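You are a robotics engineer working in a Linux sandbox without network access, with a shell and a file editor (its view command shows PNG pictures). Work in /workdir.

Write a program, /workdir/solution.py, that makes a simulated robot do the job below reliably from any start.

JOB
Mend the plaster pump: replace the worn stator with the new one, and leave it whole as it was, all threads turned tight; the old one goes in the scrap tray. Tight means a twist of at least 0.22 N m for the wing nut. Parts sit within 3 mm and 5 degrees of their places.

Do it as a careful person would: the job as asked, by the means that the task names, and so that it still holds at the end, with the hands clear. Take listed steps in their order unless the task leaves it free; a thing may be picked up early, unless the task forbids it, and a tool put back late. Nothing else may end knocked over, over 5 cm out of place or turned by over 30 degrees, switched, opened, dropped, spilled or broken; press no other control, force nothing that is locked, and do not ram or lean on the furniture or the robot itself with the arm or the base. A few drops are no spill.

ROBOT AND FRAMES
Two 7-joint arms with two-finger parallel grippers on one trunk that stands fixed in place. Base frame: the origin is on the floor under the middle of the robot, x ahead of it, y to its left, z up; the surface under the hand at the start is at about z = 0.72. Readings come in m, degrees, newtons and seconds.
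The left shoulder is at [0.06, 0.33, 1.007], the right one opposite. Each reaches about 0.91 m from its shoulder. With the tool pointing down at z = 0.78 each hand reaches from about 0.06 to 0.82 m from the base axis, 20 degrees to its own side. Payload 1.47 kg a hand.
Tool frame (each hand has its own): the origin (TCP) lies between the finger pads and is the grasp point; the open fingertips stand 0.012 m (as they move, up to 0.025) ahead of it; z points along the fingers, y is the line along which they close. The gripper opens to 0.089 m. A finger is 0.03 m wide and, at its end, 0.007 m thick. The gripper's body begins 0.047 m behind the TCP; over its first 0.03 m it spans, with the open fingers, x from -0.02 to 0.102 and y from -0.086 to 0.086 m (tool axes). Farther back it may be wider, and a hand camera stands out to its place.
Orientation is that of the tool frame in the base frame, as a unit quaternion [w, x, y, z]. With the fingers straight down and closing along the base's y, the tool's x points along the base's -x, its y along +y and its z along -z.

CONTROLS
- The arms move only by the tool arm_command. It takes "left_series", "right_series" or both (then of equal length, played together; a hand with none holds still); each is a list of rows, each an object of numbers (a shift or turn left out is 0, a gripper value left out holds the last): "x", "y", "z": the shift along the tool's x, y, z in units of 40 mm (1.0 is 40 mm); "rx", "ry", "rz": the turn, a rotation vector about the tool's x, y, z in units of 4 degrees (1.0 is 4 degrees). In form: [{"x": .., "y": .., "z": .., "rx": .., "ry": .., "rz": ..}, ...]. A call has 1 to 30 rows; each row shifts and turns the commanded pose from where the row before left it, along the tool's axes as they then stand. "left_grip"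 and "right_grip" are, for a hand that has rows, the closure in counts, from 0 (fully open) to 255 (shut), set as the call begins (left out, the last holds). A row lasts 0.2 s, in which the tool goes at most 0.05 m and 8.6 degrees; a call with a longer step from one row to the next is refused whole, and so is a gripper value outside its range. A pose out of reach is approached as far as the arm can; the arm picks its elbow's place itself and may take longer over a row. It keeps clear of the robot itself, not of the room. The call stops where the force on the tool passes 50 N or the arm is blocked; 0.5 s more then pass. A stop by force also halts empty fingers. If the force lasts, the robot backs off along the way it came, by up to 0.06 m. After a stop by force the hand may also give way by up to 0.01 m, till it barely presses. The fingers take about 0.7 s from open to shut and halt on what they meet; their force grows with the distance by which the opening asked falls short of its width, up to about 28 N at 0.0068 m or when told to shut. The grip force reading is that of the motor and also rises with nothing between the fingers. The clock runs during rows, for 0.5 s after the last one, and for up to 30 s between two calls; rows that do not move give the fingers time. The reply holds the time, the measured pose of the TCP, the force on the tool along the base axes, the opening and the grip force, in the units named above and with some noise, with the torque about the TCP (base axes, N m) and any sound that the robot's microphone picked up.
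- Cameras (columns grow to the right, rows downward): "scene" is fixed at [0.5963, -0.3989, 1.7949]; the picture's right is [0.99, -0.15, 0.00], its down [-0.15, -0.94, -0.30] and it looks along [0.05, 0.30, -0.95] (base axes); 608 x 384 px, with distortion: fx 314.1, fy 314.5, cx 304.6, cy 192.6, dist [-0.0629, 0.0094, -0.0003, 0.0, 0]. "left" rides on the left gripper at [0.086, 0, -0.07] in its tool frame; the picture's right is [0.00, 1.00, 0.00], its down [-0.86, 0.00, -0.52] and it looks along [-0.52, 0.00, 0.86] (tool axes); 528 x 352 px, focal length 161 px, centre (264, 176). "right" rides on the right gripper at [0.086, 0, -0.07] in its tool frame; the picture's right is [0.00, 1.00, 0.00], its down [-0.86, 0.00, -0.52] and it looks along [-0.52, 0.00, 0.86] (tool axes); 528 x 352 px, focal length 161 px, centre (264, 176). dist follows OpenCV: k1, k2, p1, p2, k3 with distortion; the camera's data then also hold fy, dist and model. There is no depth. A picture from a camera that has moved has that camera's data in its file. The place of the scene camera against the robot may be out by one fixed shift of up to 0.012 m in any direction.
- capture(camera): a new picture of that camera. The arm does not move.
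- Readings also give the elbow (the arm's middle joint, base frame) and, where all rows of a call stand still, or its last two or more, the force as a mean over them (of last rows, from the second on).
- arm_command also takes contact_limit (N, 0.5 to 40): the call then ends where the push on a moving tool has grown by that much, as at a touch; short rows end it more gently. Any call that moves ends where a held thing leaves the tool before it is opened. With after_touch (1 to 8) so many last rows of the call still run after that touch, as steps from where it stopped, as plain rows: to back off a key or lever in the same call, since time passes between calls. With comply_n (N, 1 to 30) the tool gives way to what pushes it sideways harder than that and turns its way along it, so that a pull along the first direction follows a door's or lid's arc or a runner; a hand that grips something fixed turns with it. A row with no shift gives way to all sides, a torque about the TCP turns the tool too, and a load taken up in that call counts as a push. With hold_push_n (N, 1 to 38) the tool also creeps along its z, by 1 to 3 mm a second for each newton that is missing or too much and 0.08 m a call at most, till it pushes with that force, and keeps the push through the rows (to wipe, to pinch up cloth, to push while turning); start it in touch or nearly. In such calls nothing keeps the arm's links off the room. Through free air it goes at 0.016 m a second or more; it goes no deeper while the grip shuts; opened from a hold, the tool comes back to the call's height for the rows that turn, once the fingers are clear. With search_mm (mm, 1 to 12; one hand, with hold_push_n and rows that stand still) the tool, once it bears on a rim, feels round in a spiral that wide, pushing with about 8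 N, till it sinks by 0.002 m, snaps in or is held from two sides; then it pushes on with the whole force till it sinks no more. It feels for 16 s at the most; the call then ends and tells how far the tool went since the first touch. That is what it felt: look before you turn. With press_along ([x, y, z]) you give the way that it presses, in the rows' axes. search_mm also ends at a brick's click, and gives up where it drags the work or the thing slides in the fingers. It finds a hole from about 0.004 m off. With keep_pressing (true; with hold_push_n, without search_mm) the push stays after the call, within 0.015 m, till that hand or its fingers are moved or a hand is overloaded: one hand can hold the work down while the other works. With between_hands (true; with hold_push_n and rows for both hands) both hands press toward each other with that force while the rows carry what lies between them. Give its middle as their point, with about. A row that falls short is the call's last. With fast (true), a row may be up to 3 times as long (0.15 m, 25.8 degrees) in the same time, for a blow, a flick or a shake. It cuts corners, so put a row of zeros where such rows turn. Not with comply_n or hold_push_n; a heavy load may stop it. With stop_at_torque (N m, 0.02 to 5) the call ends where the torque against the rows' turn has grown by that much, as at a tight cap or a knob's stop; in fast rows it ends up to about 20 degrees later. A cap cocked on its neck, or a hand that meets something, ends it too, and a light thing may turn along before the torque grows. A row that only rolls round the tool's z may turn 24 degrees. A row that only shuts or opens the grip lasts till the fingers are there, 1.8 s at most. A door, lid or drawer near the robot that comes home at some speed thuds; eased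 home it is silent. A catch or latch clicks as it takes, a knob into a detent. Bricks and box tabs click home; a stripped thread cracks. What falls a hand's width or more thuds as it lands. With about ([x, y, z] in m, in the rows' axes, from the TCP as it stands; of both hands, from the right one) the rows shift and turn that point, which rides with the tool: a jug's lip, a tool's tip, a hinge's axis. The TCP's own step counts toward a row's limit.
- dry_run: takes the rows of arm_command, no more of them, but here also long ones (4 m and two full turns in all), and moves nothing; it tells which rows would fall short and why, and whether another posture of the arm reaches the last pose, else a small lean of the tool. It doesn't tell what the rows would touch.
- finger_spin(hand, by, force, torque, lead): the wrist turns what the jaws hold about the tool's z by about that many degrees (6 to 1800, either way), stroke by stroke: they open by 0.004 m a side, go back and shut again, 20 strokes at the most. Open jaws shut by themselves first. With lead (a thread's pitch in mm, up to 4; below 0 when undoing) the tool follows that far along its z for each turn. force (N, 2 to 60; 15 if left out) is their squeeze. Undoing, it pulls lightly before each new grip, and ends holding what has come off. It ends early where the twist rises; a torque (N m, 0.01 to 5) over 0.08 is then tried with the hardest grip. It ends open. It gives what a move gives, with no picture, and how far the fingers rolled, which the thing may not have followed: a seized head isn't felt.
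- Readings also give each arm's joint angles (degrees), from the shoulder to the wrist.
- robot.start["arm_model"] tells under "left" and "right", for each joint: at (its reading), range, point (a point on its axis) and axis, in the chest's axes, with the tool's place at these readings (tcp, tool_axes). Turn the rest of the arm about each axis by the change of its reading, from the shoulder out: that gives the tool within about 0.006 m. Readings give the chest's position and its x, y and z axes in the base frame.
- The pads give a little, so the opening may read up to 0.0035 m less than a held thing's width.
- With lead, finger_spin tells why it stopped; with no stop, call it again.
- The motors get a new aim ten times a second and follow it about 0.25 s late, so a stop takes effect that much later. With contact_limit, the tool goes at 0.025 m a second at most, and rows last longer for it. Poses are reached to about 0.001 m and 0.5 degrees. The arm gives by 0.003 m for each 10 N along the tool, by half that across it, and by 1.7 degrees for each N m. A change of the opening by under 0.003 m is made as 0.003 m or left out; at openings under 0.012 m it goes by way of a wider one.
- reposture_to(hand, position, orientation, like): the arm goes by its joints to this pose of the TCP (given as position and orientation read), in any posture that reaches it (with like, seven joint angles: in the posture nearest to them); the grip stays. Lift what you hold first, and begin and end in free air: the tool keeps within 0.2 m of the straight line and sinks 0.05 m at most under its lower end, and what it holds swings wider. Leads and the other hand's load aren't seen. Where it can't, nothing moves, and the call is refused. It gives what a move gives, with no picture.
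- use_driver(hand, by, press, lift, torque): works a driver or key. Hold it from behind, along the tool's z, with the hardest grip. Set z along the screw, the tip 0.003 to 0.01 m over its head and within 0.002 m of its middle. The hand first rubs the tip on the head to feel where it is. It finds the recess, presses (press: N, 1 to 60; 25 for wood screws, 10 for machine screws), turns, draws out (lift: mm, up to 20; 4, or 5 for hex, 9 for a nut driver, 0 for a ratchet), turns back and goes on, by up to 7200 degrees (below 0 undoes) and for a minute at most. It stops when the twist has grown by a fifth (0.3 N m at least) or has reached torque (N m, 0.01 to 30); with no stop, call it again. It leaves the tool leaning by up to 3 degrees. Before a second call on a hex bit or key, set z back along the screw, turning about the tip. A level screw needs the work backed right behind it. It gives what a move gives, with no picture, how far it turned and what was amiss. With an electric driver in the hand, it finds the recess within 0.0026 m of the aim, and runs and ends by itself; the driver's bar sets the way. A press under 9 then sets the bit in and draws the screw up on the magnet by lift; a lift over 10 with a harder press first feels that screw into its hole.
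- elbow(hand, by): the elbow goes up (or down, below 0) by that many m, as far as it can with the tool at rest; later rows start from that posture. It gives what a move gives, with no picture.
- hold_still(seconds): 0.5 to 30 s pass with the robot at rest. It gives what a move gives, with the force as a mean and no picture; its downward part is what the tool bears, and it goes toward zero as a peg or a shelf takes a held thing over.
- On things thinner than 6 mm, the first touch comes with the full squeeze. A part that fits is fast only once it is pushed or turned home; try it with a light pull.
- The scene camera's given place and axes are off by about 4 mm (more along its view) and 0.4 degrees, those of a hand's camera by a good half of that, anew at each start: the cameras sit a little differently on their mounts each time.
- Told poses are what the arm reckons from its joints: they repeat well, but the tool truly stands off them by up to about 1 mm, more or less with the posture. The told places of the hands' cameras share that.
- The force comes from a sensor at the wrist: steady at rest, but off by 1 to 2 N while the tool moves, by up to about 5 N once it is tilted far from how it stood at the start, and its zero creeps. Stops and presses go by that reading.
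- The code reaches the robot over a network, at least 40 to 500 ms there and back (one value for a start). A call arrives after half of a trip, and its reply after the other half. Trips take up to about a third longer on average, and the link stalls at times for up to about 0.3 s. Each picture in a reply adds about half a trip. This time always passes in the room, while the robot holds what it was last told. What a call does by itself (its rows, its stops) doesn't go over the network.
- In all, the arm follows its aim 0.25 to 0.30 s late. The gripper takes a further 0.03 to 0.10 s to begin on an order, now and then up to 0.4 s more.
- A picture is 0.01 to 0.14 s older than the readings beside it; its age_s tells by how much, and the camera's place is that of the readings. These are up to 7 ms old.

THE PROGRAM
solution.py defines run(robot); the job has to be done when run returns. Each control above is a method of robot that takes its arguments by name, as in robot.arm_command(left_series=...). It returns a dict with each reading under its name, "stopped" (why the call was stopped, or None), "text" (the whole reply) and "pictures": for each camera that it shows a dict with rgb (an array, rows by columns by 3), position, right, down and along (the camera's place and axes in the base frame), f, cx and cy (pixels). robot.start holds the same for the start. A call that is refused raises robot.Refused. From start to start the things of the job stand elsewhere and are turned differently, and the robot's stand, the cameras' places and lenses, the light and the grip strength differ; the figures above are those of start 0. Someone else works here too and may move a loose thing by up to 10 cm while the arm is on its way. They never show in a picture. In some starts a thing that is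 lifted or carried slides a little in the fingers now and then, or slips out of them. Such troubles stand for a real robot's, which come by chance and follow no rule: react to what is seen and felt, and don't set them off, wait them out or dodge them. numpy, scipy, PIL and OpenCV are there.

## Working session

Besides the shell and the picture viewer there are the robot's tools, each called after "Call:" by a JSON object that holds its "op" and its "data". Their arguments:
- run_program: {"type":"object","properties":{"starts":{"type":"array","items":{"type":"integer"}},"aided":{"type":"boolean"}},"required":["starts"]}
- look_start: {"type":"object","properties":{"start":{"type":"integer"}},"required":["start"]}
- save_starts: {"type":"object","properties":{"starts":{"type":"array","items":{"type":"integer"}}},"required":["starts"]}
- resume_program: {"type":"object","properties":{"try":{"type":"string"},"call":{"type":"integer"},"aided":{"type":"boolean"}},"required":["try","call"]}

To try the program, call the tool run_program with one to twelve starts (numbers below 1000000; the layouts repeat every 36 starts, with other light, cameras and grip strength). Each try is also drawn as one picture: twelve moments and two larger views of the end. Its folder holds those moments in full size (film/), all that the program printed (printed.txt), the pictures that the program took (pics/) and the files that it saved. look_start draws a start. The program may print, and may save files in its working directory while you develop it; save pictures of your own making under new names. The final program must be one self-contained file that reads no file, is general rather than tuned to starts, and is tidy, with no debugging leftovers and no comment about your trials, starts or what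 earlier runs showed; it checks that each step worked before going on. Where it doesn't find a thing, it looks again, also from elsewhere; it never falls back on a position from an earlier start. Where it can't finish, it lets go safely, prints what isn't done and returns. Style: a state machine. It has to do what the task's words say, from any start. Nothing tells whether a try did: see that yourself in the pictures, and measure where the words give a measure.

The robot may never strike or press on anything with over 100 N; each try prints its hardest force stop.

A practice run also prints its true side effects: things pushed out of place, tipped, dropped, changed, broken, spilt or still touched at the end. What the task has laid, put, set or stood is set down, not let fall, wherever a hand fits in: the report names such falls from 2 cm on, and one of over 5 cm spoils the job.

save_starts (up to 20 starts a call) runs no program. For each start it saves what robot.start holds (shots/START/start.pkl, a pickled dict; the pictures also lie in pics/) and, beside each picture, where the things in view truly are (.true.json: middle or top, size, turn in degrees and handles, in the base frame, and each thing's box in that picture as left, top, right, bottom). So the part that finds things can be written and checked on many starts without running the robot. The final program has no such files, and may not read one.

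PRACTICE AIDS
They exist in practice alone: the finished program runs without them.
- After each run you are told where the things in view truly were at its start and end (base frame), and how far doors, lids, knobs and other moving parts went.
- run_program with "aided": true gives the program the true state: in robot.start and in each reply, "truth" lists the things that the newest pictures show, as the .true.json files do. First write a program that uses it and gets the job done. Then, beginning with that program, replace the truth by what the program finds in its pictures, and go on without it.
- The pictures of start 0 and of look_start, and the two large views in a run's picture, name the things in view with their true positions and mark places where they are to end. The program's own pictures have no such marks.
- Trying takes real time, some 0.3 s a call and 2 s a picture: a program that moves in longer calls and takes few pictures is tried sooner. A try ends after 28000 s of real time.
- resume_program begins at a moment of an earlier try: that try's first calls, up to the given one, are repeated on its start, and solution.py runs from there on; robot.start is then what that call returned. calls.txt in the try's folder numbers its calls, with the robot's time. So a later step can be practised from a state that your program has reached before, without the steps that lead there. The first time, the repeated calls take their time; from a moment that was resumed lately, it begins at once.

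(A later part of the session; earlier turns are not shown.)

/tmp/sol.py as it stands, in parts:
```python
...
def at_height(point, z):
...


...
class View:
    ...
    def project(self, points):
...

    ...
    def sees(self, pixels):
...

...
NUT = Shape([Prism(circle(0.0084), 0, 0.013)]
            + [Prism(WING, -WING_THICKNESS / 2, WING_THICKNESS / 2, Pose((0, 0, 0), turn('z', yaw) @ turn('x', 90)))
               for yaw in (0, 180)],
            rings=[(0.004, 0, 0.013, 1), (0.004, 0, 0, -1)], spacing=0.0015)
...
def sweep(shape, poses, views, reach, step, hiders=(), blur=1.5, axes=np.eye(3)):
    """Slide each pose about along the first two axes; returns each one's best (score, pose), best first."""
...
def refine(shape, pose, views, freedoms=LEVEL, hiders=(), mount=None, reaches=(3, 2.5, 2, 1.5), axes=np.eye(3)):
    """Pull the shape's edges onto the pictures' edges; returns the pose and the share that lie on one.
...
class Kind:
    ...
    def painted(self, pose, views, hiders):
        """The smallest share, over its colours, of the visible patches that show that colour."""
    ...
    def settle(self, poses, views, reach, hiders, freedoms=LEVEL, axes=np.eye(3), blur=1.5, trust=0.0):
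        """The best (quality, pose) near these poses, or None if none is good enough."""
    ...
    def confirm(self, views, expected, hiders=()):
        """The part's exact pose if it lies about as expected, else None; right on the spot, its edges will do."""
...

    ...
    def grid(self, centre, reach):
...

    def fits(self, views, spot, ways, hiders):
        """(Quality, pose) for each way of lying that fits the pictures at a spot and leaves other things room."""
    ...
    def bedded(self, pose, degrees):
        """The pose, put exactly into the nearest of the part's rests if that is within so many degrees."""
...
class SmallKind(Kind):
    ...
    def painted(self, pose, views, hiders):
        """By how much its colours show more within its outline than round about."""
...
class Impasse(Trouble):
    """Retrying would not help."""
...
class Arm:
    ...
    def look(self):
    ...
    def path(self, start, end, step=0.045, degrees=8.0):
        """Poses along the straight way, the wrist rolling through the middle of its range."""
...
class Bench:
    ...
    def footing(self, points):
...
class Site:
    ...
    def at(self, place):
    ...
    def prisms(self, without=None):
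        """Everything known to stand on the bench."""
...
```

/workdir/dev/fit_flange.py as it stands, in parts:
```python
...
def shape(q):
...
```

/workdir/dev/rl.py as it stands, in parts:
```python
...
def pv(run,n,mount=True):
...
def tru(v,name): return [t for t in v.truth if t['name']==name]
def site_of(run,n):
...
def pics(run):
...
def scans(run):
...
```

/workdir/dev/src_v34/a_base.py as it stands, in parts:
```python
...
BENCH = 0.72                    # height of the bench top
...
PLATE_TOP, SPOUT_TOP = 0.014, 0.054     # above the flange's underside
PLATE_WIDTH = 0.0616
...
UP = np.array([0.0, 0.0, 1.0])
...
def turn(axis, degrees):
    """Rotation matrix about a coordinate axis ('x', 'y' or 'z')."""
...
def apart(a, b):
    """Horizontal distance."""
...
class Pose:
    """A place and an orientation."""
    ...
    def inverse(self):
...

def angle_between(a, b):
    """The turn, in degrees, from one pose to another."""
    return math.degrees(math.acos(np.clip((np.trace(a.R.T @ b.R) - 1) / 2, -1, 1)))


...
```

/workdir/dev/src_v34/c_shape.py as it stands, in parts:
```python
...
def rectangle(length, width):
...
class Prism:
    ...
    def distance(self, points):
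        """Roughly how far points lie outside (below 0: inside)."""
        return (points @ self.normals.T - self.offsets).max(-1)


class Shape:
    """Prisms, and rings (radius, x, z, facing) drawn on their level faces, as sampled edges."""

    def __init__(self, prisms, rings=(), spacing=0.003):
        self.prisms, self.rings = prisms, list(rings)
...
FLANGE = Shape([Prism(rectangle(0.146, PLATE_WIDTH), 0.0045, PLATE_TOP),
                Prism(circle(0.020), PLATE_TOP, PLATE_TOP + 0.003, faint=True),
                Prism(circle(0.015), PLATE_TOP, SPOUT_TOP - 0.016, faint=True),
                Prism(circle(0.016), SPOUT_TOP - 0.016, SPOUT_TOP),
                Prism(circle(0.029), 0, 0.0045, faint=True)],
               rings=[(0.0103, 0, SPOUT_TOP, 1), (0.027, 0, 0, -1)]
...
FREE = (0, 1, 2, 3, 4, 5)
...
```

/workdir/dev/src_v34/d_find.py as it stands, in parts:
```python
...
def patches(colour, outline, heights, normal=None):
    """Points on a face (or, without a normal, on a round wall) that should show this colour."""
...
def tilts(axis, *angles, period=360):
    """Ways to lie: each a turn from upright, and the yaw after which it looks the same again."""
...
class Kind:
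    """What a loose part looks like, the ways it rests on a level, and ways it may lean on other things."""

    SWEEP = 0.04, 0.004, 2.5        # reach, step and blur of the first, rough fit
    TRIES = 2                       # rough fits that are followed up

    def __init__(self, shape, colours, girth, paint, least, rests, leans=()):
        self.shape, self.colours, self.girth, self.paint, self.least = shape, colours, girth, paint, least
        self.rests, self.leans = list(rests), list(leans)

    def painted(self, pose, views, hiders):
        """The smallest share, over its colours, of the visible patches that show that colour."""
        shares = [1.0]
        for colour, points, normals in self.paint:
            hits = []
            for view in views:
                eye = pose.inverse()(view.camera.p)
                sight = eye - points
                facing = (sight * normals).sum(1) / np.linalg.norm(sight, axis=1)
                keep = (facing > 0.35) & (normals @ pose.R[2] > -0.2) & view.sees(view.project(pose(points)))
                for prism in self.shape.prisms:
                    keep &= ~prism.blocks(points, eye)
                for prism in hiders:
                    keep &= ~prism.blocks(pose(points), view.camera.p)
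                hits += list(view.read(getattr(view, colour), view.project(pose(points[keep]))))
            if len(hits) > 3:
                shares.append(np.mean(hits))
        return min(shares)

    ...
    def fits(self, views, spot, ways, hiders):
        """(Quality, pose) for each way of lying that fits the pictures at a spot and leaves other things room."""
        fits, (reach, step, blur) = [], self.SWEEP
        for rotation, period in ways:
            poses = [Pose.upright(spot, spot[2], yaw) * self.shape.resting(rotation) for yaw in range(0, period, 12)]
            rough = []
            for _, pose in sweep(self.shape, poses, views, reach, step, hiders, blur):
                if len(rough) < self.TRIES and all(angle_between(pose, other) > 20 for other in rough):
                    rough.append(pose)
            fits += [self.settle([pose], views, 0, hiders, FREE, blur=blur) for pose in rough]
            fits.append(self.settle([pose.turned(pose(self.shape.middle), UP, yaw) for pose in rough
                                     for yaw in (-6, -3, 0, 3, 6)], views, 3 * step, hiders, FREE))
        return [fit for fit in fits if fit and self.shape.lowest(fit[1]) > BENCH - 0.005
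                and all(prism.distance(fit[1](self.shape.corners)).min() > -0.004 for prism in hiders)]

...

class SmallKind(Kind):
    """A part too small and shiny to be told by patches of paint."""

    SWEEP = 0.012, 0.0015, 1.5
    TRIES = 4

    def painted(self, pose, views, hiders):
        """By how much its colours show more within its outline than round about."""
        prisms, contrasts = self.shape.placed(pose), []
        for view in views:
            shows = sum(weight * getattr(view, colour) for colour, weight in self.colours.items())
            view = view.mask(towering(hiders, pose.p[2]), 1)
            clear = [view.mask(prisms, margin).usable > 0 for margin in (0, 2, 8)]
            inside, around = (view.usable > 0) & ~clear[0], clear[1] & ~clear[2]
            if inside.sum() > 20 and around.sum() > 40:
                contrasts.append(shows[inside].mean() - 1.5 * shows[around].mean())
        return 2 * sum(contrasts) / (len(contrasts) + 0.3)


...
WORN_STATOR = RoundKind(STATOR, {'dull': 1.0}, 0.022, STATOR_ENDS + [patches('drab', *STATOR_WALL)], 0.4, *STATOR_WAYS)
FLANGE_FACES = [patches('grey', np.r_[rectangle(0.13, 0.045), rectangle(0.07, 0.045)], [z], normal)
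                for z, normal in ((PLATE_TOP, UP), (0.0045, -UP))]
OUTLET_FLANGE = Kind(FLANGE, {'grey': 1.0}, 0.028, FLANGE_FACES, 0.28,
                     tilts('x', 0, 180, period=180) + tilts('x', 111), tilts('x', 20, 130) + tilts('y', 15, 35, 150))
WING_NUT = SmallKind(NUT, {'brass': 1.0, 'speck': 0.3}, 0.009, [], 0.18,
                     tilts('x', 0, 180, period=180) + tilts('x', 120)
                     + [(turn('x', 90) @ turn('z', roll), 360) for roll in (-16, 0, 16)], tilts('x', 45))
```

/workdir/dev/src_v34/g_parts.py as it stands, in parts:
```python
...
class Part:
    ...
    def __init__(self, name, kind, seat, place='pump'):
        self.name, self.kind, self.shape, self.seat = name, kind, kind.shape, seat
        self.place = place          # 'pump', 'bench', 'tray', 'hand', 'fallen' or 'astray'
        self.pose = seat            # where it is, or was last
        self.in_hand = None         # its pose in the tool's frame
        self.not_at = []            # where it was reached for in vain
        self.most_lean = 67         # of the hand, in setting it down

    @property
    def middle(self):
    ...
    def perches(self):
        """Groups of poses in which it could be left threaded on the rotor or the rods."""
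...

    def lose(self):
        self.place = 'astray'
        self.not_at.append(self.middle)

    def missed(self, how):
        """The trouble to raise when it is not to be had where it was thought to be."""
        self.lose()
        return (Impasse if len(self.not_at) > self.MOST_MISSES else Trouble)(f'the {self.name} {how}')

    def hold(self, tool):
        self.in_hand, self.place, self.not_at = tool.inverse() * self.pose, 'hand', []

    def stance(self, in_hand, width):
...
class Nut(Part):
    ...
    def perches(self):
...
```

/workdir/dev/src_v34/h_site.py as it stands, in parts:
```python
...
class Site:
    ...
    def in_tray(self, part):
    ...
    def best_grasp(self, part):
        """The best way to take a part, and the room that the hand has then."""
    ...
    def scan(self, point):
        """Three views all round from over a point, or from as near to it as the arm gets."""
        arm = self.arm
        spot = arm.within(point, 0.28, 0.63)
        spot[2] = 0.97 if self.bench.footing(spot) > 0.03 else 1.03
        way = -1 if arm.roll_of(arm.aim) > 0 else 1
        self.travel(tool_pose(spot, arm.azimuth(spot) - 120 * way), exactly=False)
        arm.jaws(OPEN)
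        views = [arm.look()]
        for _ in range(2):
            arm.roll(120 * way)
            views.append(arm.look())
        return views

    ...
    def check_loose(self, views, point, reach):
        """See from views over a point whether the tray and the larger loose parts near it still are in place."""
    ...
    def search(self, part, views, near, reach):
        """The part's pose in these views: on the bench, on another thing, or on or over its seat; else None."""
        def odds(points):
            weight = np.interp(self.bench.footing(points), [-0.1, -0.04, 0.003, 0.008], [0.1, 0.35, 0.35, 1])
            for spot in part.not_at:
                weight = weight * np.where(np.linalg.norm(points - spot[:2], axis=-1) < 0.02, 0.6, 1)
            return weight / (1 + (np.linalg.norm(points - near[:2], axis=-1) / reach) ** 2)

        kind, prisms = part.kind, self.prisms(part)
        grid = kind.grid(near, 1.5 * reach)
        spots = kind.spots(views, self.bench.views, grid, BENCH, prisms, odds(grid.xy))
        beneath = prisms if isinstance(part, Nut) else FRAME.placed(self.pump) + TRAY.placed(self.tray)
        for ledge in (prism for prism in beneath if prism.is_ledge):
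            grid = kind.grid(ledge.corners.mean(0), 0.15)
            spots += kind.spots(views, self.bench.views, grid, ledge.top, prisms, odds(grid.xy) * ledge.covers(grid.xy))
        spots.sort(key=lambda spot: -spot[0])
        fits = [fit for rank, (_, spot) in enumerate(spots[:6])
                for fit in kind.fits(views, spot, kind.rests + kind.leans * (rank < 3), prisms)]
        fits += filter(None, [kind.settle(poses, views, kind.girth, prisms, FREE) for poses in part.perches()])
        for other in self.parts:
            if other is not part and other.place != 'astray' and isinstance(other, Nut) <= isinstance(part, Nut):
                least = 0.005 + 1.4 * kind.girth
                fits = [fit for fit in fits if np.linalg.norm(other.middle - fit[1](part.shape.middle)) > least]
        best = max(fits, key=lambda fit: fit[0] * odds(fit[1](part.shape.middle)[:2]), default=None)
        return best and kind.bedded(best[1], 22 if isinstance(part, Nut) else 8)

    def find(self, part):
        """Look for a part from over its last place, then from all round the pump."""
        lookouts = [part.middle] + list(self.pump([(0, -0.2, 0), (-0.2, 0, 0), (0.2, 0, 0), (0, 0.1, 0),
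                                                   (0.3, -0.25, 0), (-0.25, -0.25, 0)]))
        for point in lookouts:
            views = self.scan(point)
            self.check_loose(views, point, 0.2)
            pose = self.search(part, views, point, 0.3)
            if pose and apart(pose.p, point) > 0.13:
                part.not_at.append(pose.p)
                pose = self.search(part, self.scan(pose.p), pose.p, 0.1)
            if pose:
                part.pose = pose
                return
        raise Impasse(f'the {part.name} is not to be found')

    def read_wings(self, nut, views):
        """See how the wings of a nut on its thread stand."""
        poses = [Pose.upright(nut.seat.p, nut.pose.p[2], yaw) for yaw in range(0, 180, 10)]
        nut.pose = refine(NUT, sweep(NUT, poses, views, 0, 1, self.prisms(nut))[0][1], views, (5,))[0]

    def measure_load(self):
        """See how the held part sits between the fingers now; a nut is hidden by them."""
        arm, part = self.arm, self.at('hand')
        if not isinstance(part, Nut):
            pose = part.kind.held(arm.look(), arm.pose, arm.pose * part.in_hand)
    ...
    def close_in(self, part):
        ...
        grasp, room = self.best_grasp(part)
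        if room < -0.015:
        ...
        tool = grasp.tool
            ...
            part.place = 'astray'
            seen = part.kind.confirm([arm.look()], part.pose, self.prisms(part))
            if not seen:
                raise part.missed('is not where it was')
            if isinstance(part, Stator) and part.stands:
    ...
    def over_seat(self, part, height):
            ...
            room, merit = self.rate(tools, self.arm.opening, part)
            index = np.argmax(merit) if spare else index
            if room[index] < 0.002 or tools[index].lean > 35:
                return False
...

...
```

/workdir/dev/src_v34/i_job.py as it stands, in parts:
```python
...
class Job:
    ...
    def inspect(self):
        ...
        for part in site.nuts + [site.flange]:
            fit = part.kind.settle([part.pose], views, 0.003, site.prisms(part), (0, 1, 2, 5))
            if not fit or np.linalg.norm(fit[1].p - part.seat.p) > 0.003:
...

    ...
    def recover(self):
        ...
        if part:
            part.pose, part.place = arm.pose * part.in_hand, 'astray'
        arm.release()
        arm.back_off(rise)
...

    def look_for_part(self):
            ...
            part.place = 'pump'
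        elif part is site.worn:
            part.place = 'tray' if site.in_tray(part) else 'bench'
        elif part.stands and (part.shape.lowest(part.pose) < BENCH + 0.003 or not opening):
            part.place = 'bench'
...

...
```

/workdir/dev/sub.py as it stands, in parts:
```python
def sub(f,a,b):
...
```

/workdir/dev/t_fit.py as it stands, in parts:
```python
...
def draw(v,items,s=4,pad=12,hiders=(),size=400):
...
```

View /tmp/a.png

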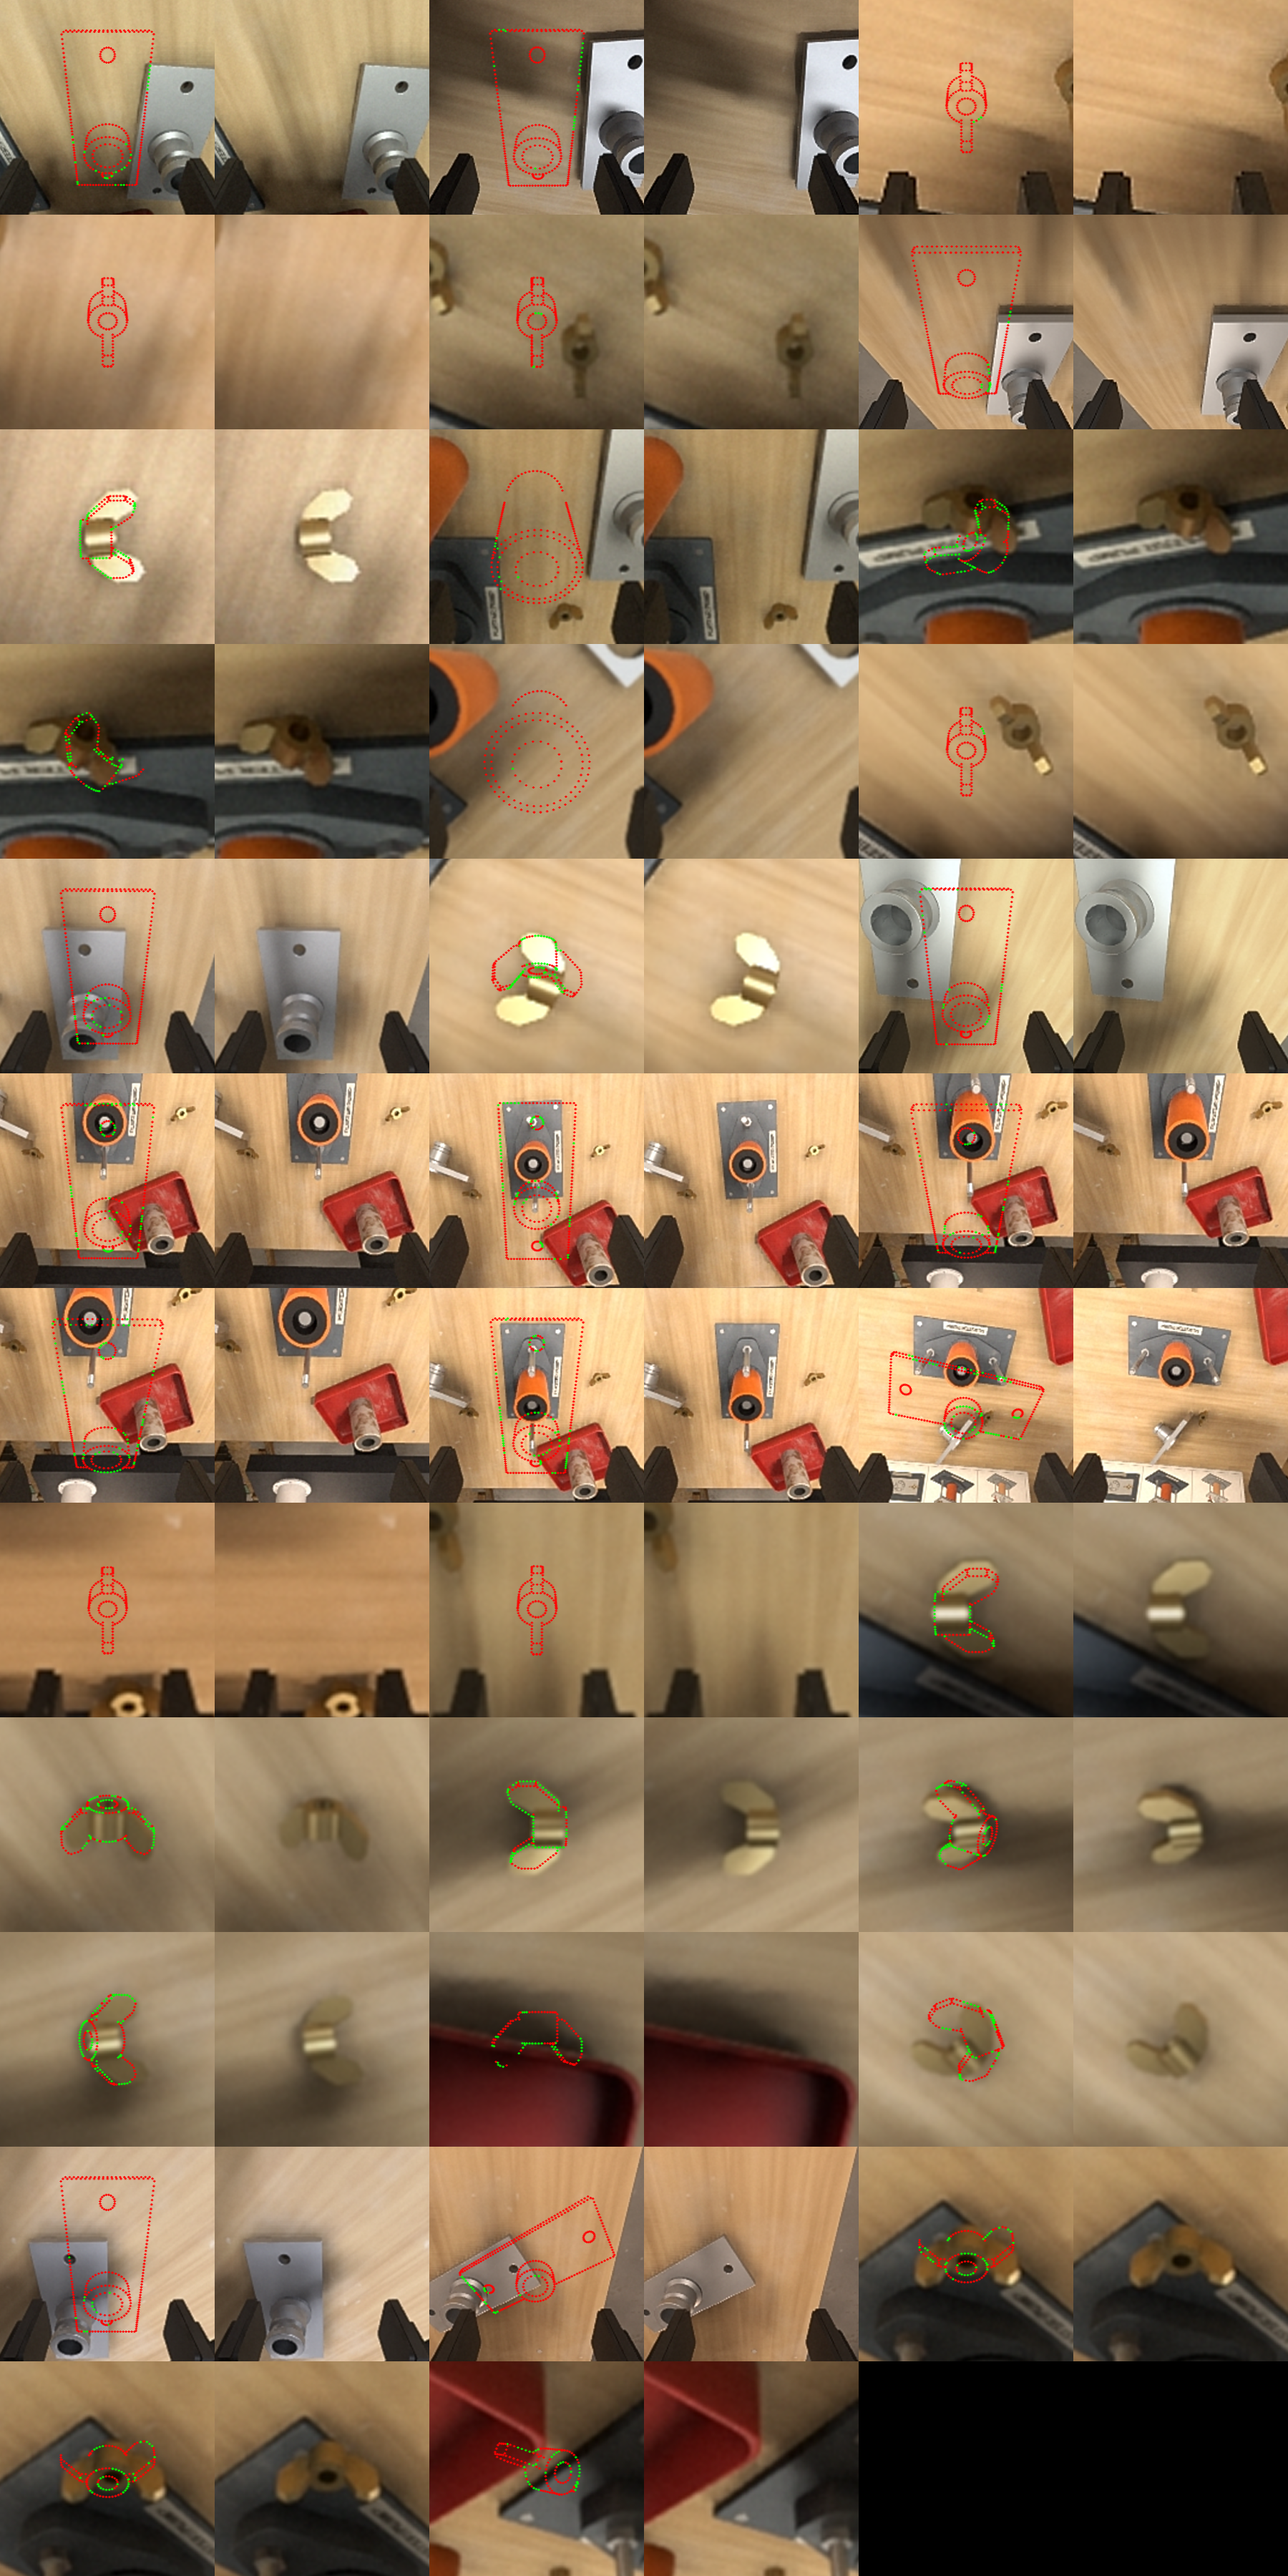

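```bash
cd /workdir/dev; cat > t_refit.py <<'E'
import sys; sys.path.insert(0,'/workdir/dev')
from rl import *
def desc(p):
    R=p.R; tilt=np.degrees(np.arccos(np.clip(R[2,2],-1,1))); roll=np.degrees(np.arcsin(R[2,0]))
    return '%s tilt%.0f roll%.0f yaw%.0f'%(p(S.NUT.middle).round(3),tilt,roll,p.yaw)
ims=[]
for a in sys.argv[1:]:
    run,n=a.split(':'); n=int(n); s=site_of(run,n); v=pv(run,n); part=s.at('astray'); k=part.kind; pr=s.prisms(part)
    T=min(tru(v,'wing nut'),key=lambda t:np.linalg.norm(np.array(t['centre'])-part.middle))
    V=[pv(run,m) for m in [x for x in scans(run) if x[-1]<n][-1]]
    print(a,'truth',T['centre'],T['yaw'],T['tilt'],'belief',desc(part.pose))
    for name,W in (('close',[v]),('all',V+[v])):
        t0=time.time(); spot=S.at_height(part.middle,0.728 if T['centre'][2]>0.735 else S.BENCH)
        F=sorted(k.fits(W,spot,k.rests+k.leans,pr),key=lambda f:-f[0])
        print('   ',name,'%.0fs'%(time.time()-t0),' | '.join('%.2f %s'%(q,desc(p)) for q,p in F[:2]), 'conf',F and bool(k.confirm([v],k.bedded(F[0][1],22),pr)),F and bool(k.confirm([v],F[0][1],pr)))
        ims.append(draw(v,[(k.shape,F[0][1] if F else part.pose)],hiders=pr,size=300,pad=25))
cv2.imwrite('/tmp/a.png',grid(ims,6))
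E
OMP_NUM_THREADS=1 python3 t_refit.py 024_start122:292 024_start123:230 024_start123:458 027_start127:129 027_start132:74 027_start132:128 027_start132:138 027_start132:211 027_start132:221 027_start132:300 027_start135:95 027_start135:150
```

```text
024_start122:292 truth [0.736, 0.182, 0.728] 25.0 90 belief [0.735 0.185 0.728] tilt90 roll16 yaw21
    close 2s 0.49 [0.737 0.185 0.734] tilt90 roll-7 yaw26 | 0.49 [0.737 0.185 0.734] tilt90 roll-6 yaw26 conf True True
    all 6s 0.34 [0.736 0.184 0.728] tilt90 roll-16 yaw25 | 0.33 [0.736 0.184 0.728] tilt92 roll-14 yaw25 conf True True
024_start123:230 truth [0.548, 0.355, 0.728] -26.0 90 belief [0.55  0.364 0.734] tilt90 roll16 yaw27
    close 2s  conf [] []
    all 5s 0.23 [0.549 0.357 0.727] tilt90 roll15 yaw154 | 0.20 [0.549 0.357 0.728] tilt89 roll8 yaw154 conf True True
024_start123:458 truth [0.548, 0.355, 0.728] -26.0 90 belief [0.538 0.362 0.728] tilt120 roll0 yaw-50
    close 2s  conf [] []
    all 5s 0.22 [0.548 0.356 0.728] tilt90 roll17 yaw155 | 0.17 [0.548 0.356 0.728] tilt91 roll6 yaw155 conf True True
027_start127:129 truth [0.746, -0.289, 0.728] 51.0 90 belief [ 0.749 -0.283  0.728] tilt90 roll-16 yaw-17
    close 2s 0.66 [ 0.745 -0.291  0.732] tilt86 roll-12 yaw-127 | 0.63 [ 0.745 -0.291  0.732] tilt86 roll-13 yaw-127 conf True True
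    all 6s 0.35 [ 0.745 -0.29   0.729] tilt88 roll-15 yaw-128 | 0.35 [ 0.745 -0.29   0.729] tilt88 roll-14 yaw-128 conf True True
027_start132:74 truth [0.563, 0.377, 0.728] 130.0 90 belief [0.561 0.378 0.728] tilt90 roll-0 yaw-51
    close 1s  conf [] []
    all 6s 0.06 [0.562 0.379 0.728] tilt93 roll-15 yaw-53 conf True True
027_start132:128 truth [0.712, 0.295, 0.728] 58.0 90 belief [0.711 0.294 0.728] tilt90 roll-0 yaw-121
    close 2s 0.26 [0.71  0.294 0.727] tilt87 roll14 yaw-122 | 0.24 [0.71  0.295 0.726] tilt86 roll13 yaw-122 conf True True
    all 6s 0.15 [0.711 0.294 0.729] tilt90 roll9 yaw-123 | 0.15 [0.711 0.294 0.728] tilt90 roll10 yaw-121 conf True True
027_start132:138 truth [0.712, 0.295, 0.728] 58.0 90 belief [0.712 0.294 0.728] tilt90 roll-0 yaw-122
    close 2s  conf [] []
    all 6s 0.11 [0.711 0.294 0.728] tilt93 roll12 yaw-123 | 0.11 [0.712 0.294 0.728] tilt94 roll12 yaw-122 conf True True
027_start132:211 truth [0.601, 0.323, 0.728] 81.0 90 belief [0.598 0.324 0.728] tilt120 roll0 yaw75
    close 2s  conf [] []
    all 7s 0.12 [0.599 0.323 0.729] tilt90 roll-17 yaw81 | 0.12 [0.599 0.323 0.73 ] tilt89 roll-17 yaw82 conf True True
027_start132:221 truth [0.601, 0.323, 0.728] 81.0 90 belief [0.598 0.324 0.728] tilt120 roll0 yaw74
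    close 2s 0.14 [0.599 0.323 0.729] tilt93 roll6 yaw81 | 0.14 [0.599 0.323 0.728] tilt92 roll3 yaw82 conf True True
    all 7s 0.19 [0.6   0.323 0.728] tilt89 roll-7 yaw80 | 0.19 [0.6   0.323 0.728] tilt89 roll-11 yaw81 conf True True
027_start132:300 truth [0.601, 0.323, 0.728] 81.0 90 belief [0.597 0.317 0.728] tilt90 roll-16 yaw152
    close 2s 0.28 [0.599 0.323 0.73 ] tilt92 roll-12 yaw79 | 0.27 [0.599 0.322 0.731] tilt90 roll-13 yaw80 conf True True
    all 7s 0.12 [0.599 0.323 0.729] tilt92 roll-13 yaw83 | 0.12 [0.599 0.323 0.729] tilt92 roll-15 yaw82 conf True True
027_start135:95 truth [0.641, 0.315, 0.739] 50.0 0 belief [0.64  0.318 0.732] tilt180 roll0 yaw48
    close 2s 0.28 [0.643 0.315 0.742] tilt5 roll-4 yaw55 | 0.28 [0.643 0.315 0.742] tilt5 roll-4 yaw55 conf True True
    all 6s 0.21 [0.641 0.316 0.739] tilt1 roll-0 yaw51 | 0.20 [0.641 0.316 0.739] tilt1 roll-0 yaw50 conf True True
027_start135:150 truth [0.641, 0.315, 0.739] 50.0 0 belief [0.641 0.318 0.732] tilt180 roll-0 yaw50
    close 2s 0.31 [0.642 0.315 0.741] tilt5 roll-3 yaw55 | 0.29 [0.642 0.315 0.741] tilt5 roll-3 yaw55 conf True True
    all 6s 0.21 [0.64  0.316 0.739] tilt1 roll-0 yaw52 | 0.21 [0.64  0.316 0.739] tilt1 roll0 yaw50 conf True True
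```

View /tmp/a.png

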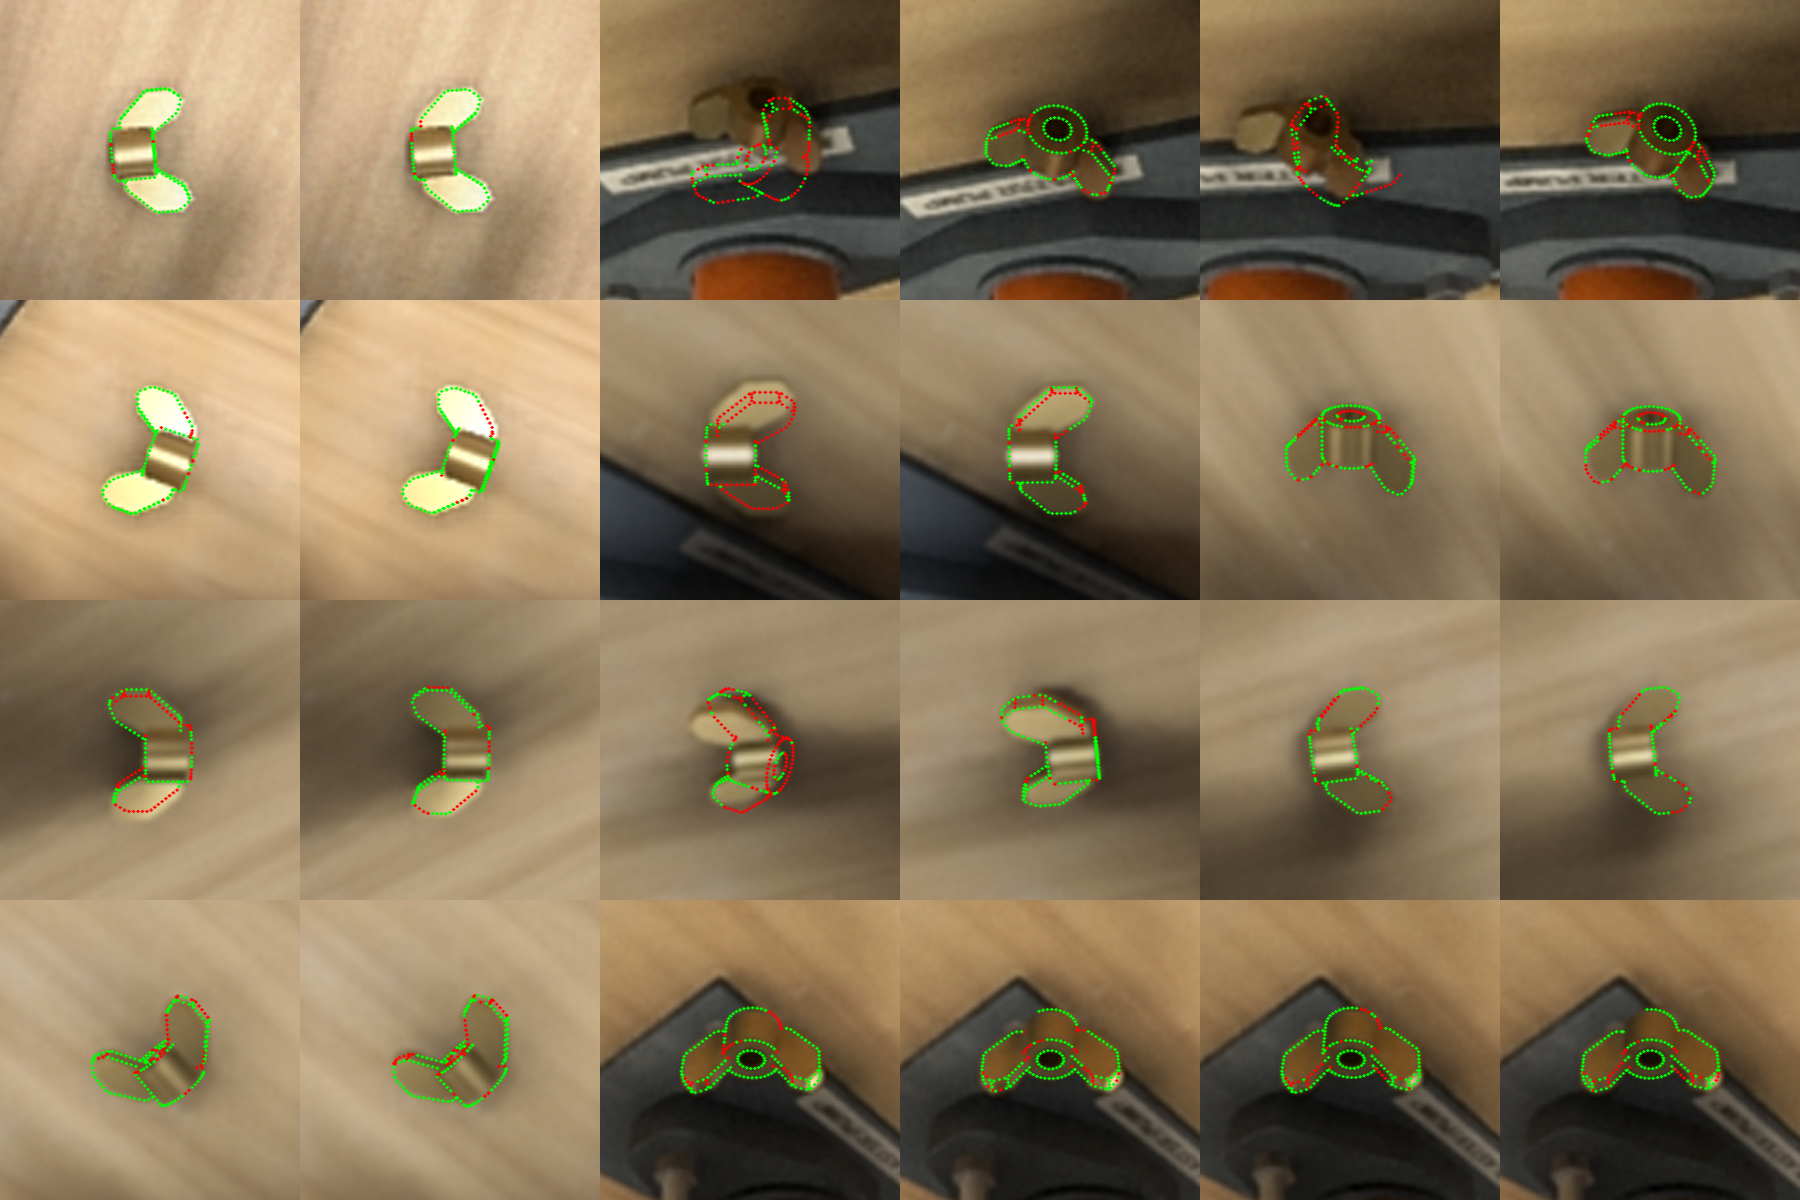

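```bash
cd /workdir/dev; cat > t_insp.py <<'E'
import sys,os; sys.path.insert(0,'/workdir/dev')
from rl import *
ims=[]
for run in sorted(os.listdir('/workdir/runs')):
    if run[:3] not in sys.argv[1:]: continue
    ns=[n for n,w in pics(run) if w.startswith('inspect')][-3:]
    if not ns: continue
    s=site_of(run,ns[0]); V=[pv(run,n) for n in ns]; out=[]
    for part in s.nuts+[s.flange]:
        k=part.kind; pr=s.prisms(part)
        fit=k.settle([part.pose],V,0.003,pr,(0,1,2,5))
        p,m=S.refine(k.shape,part.pose,V,(0,1,2,5),pr); sc=S.sweep(k.shape,[p],V,0,0.0015,pr,blur=0.7)[0][0]
        out.append('%s b%.1f d%.1f m%.2f s%.2f p%.2f'%('ok' if fit and np.linalg.norm(fit[1].p-part.seat.p)<0.003 else 'NO',1e3*(part.pose.p[2]-part.seat.p[2]),1e3*np.linalg.norm(p.p-part.seat.p),m,sc,k.painted(p,V,pr)))
        if out[-1].startswith('NO'): ims+=[draw(v,[(k.shape,p)],hiders=pr,size=260,pad=25) for v in V]
    print(run,' | '.join(out))
cv2.imwrite('/tmp/a.png',grid(ims,6))
E
OMP_NUM_THREADS=1 python3 t_insp.py 023 024 027
```

```text
023_start100 ok b-0.2 d0.9 m0.74 s0.28 p0.76 | ok b-0.1 d0.8 m0.72 s0.32 p0.72 | ok b0.6 d0.7 m0.77 s0.53 p1.00
023_start101 ok b-0.2 d0.7 m0.87 s0.36 p1.14 | ok b-0.1 d0.6 m0.80 s0.37 p0.71 | ok b0.4 d0.8 m0.87 s0.58 p1.00
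023_start102 ok b-0.1 d0.5 m0.82 s0.33 p1.07 | ok b-0.1 d0.9 m0.79 s0.34 p0.67 | ok b0.3 d1.1 m0.88 s0.56 p1.00
023_start103 ok b-0.1 d0.5 m0.80 s0.27 p0.93 | ok b-0.1 d0.7 m0.78 s0.37 p0.78 | ok b0.3 d0.6 m0.90 s0.62 p1.00
023_start104 ok b-0.2 d0.4 m0.72 s0.26 p0.76 | ok b-0.1 d0.7 m0.79 s0.37 p0.77 | ok b0.5 d0.7 m0.81 s0.61 p1.00
023_start105 ok b-0.2 d1.2 m0.90 s0.34 p0.93 | ok b-0.1 d1.0 m0.85 s0.37 p0.95 | ok b0.6 d1.5 m0.92 s0.60 p1.00
023_start106 ok b-0.2 d1.2 m0.87 s0.31 p0.73 | ok b-0.1 d0.7 m0.87 s0.37 p0.77 | ok b-0.0 d0.8 m0.91 s0.58 p0.95
023_start107 ok b-0.2 d0.9 m0.82 s0.33 p1.08 | ok b-0.1 d0.8 m0.73 s0.33 p0.68 | ok b1.2 d0.8 m0.83 s0.53 p1.00
023_start108 ok b-0.2 d0.5 m0.88 s0.36 p1.19 | ok b-0.1 d0.6 m0.87 s0.38 p0.87 | ok b0.4 d0.9 m0.96 s0.57 p1.00
023_start109 ok b-0.1 d0.3 m0.89 s0.37 p1.02 | ok b-0.1 d0.4 m0.90 s0.39 p0.86 | ok b0.9 d0.7 m0.95 s0.61 p1.00
023_start110 ok b-0.2 d0.9 m0.83 s0.30 p0.74 | ok b-0.1 d0.7 m0.82 s0.42 p0.83 | ok b0.3 d0.7 m0.89 s0.63 p1.00
023_start111 ok b-0.1 d1.0 m0.80 s0.31 p0.93 | ok b-0.1 d0.9 m0.81 s0.38 p0.98 | ok b0.5 d1.5 m0.89 s0.61 p1.00
024_start112 ok b-0.2 d0.8 m0.91 s0.34 p1.10 | ok b-0.1 d0.8 m0.86 s0.36 p0.99 | ok b0.7 d0.9 m0.94 s0.59 p1.00
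024_start113 ok b-0.2 d0.3 m0.88 s0.36 p1.35 | ok b-0.1 d0.6 m0.83 s0.38 p0.84 | ok b0.7 d0.6 m0.91 s0.59 p1.00
024_start114 ok b-0.1 d0.5 m0.90 s0.35 p0.98 | ok b-0.1 d0.5 m0.88 s0.38 p0.93 | ok b0.8 d0.9 m0.90 s0.60 p1.00
024_start115 ok b-0.1 d0.7 m0.84 s0.33 p1.21 | ok b-0.1 d0.7 m0.77 s0.34 p0.73 | ok b0.5 d1.1 m0.89 s0.55 p1.00
024_start117 ok b-0.1 d0.4 m0.76 s0.36 p1.11 | ok b-0.1 d0.8 m0.72 s0.34 p0.67 | ok b0.7 d0.4 m0.82 s0.55 p1.00
024_start119 ok b-0.2 d0.6 m0.80 s0.33 p0.88 | ok b-0.1 d0.1 m0.80 s0.39 p0.73 | ok b0.1 d0.6 m0.83 s0.62 p1.00
024_start120 ok b-0.2 d0.3 m0.88 s0.31 p0.93 | ok b-0.1 d0.6 m0.85 s0.31 p0.94 | ok b-0.0 d0.9 m0.94 s0.60 p1.00
024_start121 ok b-0.1 d0.8 m0.79 s0.32 p1.04 | ok b-0.1 d1.2 m0.77 s0.32 p0.83 | ok b0.9 d1.1 m0.81 s0.56 p1.00
024_start122 ok b-0.2 d0.6 m0.82 s0.30 p0.71 | ok b-0.1 d0.4 m0.83 s0.39 p0.87 | ok b0.5 d1.2 m0.87 s0.60 p1.00
027_start124 ok b-0.1 d0.3 m0.79 s0.37 p0.91 | NO b-0.2 d0.4 m0.75 s0.33 p0.44 | ok b0.4 d1.2 m0.79 s0.59 p1.00
027_start125 ok b-0.1 d1.1 m0.85 s0.41 p0.96 | NO b-0.2 d0.8 m0.80 s0.35 p0.54 | ok b0.5 d0.7 m0.88 s0.60 p1.00
027_start126 ok b-0.1 d0.1 m0.81 s0.31 p0.85 | ok b-0.2 d0.2 m0.76 s0.37 p0.82 | ok b0.6 d0.7 m0.85 s0.60 p1.00
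027_start128 ok b-0.1 d0.8 m0.85 s0.37 p1.21 | ok b-0.2 d0.6 m0.80 s0.37 p0.69 | ok b0.7 d0.7 m0.88 s0.55 p0.96
027_start130 ok b-0.1 d0.3 m0.78 s0.32 p0.83 | ok b-0.2 d0.6 m0.81 s0.39 p0.77 | ok b0.4 d0.6 m0.89 s0.62 p1.00
027_start131 ok b-0.1 d0.7 m0.73 s0.25 p0.66 | ok b-0.1 d0.4 m0.76 s0.34 p0.82 | ok b0.9 d1.2 m0.83 s0.61 p0.96
027_start132 ok b-0.1 d0.7 m0.77 s0.29 p0.63 | ok b-0.2 d0.9 m0.80 s0.37 p0.63 | ok b1.3 d1.0 m0.82 s0.57 p1.00
027_start133 ok b-0.1 d0.9 m0.85 s0.40 p1.12 | ok b-0.2 d0.8 m0.78 s0.32 p0.61 | ok b0.6 d0.6 m0.87 s0.58 p1.00
027_start134 ok b-0.1 d0.3 m0.84 s0.30 p1.05 | ok b-0.2 d0.8 m0.82 s0.37 p0.84 | ok b0.1 d0.3 m0.89 s0.62 p1.00
```

```bash
cd /workdir/dev; cat > /tmp/e.py <<'E'
import sys; sys.path.insert(0,'/workdir/dev')
from sub import sub
# A
sub('c_shape.py','''        return (points @ self.normals.T - self.offsets).max(-1)
''','''        return (points @ self.normals.T - self.offsets).max(-1)

    def sunk(self, points):
        """How deep the deepest of these points lies in it, or under it if nothing fits in there."""
        faces = (self.normals[:, 2] > -0.99) | (-self.offsets > BENCH + 0.01)
        return (self.offsets - points @ self.normals.T)[:, faces].min(1).max()
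''')
sub('d_find.py','''                and all(prism.distance(fit[1](self.shape.corners)).min() > -0.004 for prism in hiders)]''',
'''                and all(prism.sunk(fit[1](self.shape.corners)) < 0.004 for prism in hiders)]''')
# B
sub('d_find.py','''    TRIES = 2                       # rough fits that are followed up
''','''    TRIES = 2                       # rough fits that are followed up
    SKYWARD = -0.2                  # faces turned lower than this do not show their colour
''')
sub('d_find.py','''                keep = (facing > 0.35) & (normals @ pose.R[2] > -0.2) & view.sees(view.project(pose(points)))''',
'''                keep = (facing > 0.35) & (normals @ pose.R[2] > self.SKYWARD) & view.sees(view.project(pose(points)))''')
sub('d_find.py','''class SmallKind(Kind):''','''class SteelKind(Kind):
    """A part whose upright faces mirror the bench."""

    SKYWARD = 0.5


class SmallKind(Kind):''')
sub('d_find.py','''FLANGE_FACES = [patches('grey', np.r_[rectangle(0.13, 0.045), rectangle(0.07, 0.045)], [z], normal)
                for z, normal in ((PLATE_TOP, UP), (0.0045, -UP))]
OUTLET_FLANGE = Kind(FLANGE, {'grey': 1.0}, 0.028, FLANGE_FACES, 0.28,
                     tilts('x', 0, 180, period=180) + tilts('x', 111), tilts('x', 20, 130) + tilts('y', 15, 35, 150))''',
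'''FLANGE_FACES = ([patches('grey', np.r_[rectangle(0.13, 0.045), rectangle(0.07, 0.045)], [z], normal)
                 for z, normal in ((PLATE_TOP, UP), (0.0045, -UP))]
                + [patches('grey', [(x, y) for x in np.linspace(-0.06, 0.06, 7)], [0.009], (0, y, 0))
                   for y in (-PLATE_WIDTH / 2, PLATE_WIDTH / 2)])
OUTLET_FLANGE = SteelKind(FLANGE, {'grey': 1.0}, 0.028, FLANGE_FACES, 0.28,
                          tilts('x', 0, 180, period=180) + tilts('x', 111),
                          tilts('x', 20, 130) + tilts('y', 15, 35, 150))''')
sub('d_find.py',"for roll in (-16, 0, 16)]","for roll in (-15, 15)]")
# D
sub('g_parts.py','''        self.not_at = []            # where it was reached for in vain
''','''        self.not_at = []            # where it was reached for in vain
        self.glimpses = []          # close views taken since it last stirred
        self.fell = False           # whether it last left the hand by falling
''')
sub('g_parts.py','''    def lose(self):
        self.place = 'astray'
        self.not_at.append(self.middle)

    def missed(self, how):
        """The trouble to raise when it is not to be had where it was thought to be."""
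        self.lose()
''','''    def lose(self, glimpses=()):
        self.place, self.glimpses = 'astray', list(glimpses)
        self.not_at.append(self.middle)

    def missed(self, how, glimpses=()):
        """The trouble to raise when it is not to be had where it was thought to be."""
        self.lose(glimpses)
''')
sub('g_parts.py','''        self.in_hand, self.place, self.not_at = tool.inverse() * self.pose, 'hand', []
''','''        self.in_hand, self.place = tool.inverse() * self.pose, 'hand'
        self.not_at, self.glimpses, self.fell = [], [], False
''')
sub('h_site.py','''            seen = part.kind.confirm([arm.look()], part.pose, self.prisms(part))
            if not seen:
                raise part.missed('is not where it was')''','''            views = [arm.look()]
            seen = part.kind.confirm(views, part.pose, self.prisms(part))
            if not seen:
                raise part.missed('is not where it was', views)''')
# C
sub('h_site.py','''            weight = np.interp(self.bench.footing(points), [-0.1, -0.04, 0.003, 0.008], [0.1, 0.35, 0.35, 1])
            for spot in part.not_at:
                weight = weight * np.where(np.linalg.norm(points - spot[:2], axis=-1) < 0.02, 0.6, 1)
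            return weight / (1 + (np.linalg.norm(points - near[:2], axis=-1) / reach) ** 2)
''','''            weight = np.interp(self.bench.footing(points), [-0.1, -0.04, 0.003, 0.008], [0.1, 0.35, 0.35, 1])
            misses = sum(np.linalg.norm(points - spot[:2], axis=-1) < 0.02 for spot in part.not_at)
            weight = weight * 0.6 ** np.maximum(misses - 1, 0)
            return weight / (1 + (np.linalg.norm(points - near[:2], axis=-1) / reach) ** 2)
''')
sub('h_site.py','''        fits += filter(None, [kind.settle(poses, views, kind.girth, prisms, FREE) for poses in part.perches()])
''','''        if apart(near, part.seat.p) < 0.16:
            fits += filter(None, [kind.settle(poses, views, kind.girth, prisms, FREE) for poses in part.perches()])
''')
sub('h_site.py','''        """Look for a part from over its last place, then from all round the pump."""
        lookouts = [part.middle] + list(self.pump([(0, -0.2, 0), (-0.2, 0, 0), (0.2, 0, 0), (0, 0.1, 0),
                                                   (0.3, -0.25, 0), (-0.25, -0.25, 0)]))
        for point in lookouts:
            views = self.scan(point)
            self.check_loose(views, point, 0.2)
            pose = self.search(part, views, point, 0.3)
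            if pose and apart(pose.p, point) > 0.13:
                part.not_at.append(pose.p)
                pose = self.search(part, self.scan(pose.p), pose.p, 0.1)
            if pose:
                part.pose = pose
                return
        raise Impasse(f'the {part.name} is not to be found')
''','''        """Look for a part from over its last place, then from all round the pump."""
        lookouts = [part.middle] + list(self.pump([(0, 0.05, 0), (0, -0.2, 0), (-0.2, 0, 0), (0.2, 0, 0),
                                                   (0.3, -0.25, 0), (-0.25, -0.25, 0)]))
        for point in lookouts:
            views = self.scan(point)
            self.check_loose(views, point, 0.2)
            pose = self.search(part, views + part.glimpses, point, 0.3)
            if pose and apart(pose.p, point) > 0.13:
                pose = self.look_closer(part, pose)
            if pose:
                part.pose = min(pose, pose * HALF_TURN, key=lambda same: angle_between(same, part.pose))
                return
        raise Impasse(f'the {part.name} is not to be found')

    def look_closer(self, part, rough):
        """The pose of a part that was seen from afar, now from right over it; None if it is not there."""
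        views = self.scan(rough.p)
        pose = self.search(part, views, rough.p, 0.1)
        if not pose or apart(pose.p, rough.p) > 0.13:
            pose = part.kind.confirm(views, rough, self.prisms(part))
        if not pose:
            part.not_at.append(rough(part.shape.middle))
        return pose
''')
sub('a_base.py','''def angle_between(a, b):''','''HALF_TURN = Pose((0, 0, 0), turn('z', 180))


def angle_between(a, b):''')
# F
sub('h_site.py','''            index = np.argmax(merit) if spare else index
''','''            merit[0] += 0.015 if part is self.flange else 0     # the same way round as it was
            index = np.argmax(merit) if spare else index
''')
# E
sub('i_job.py','''            part.pose, part.place = arm.pose * part.in_hand, 'astray'
''','''            part.pose, part.place, part.fell = arm.pose * part.in_hand, 'astray', True
''')
sub('i_job.py','''        elif part is site.worn:
            part.place = 'tray' if site.in_tray(part) else 'bench'
''','''        elif part is site.worn:     # if it fell into the tray it is still laid in properly, where the hand has room
            lay_anew = part.fell and len(part.not_at) < 3 and site.best_grasp(part)[1] > 0.002
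            part.place = 'tray' if site.in_tray(part) and not lay_anew else 'bench'
''')
# G
sub('i_job.py',"site.prisms(part), (0, 1, 2, 5))","site.prisms(part), (0, 1, 2, 5), trust=1.0)")
E
python3 /tmp/e.py; python3 build.py dev; cd ..; awk 'length>120{print FILENAME": "FNR}' src/*.py
```

```text
1995 lines
```

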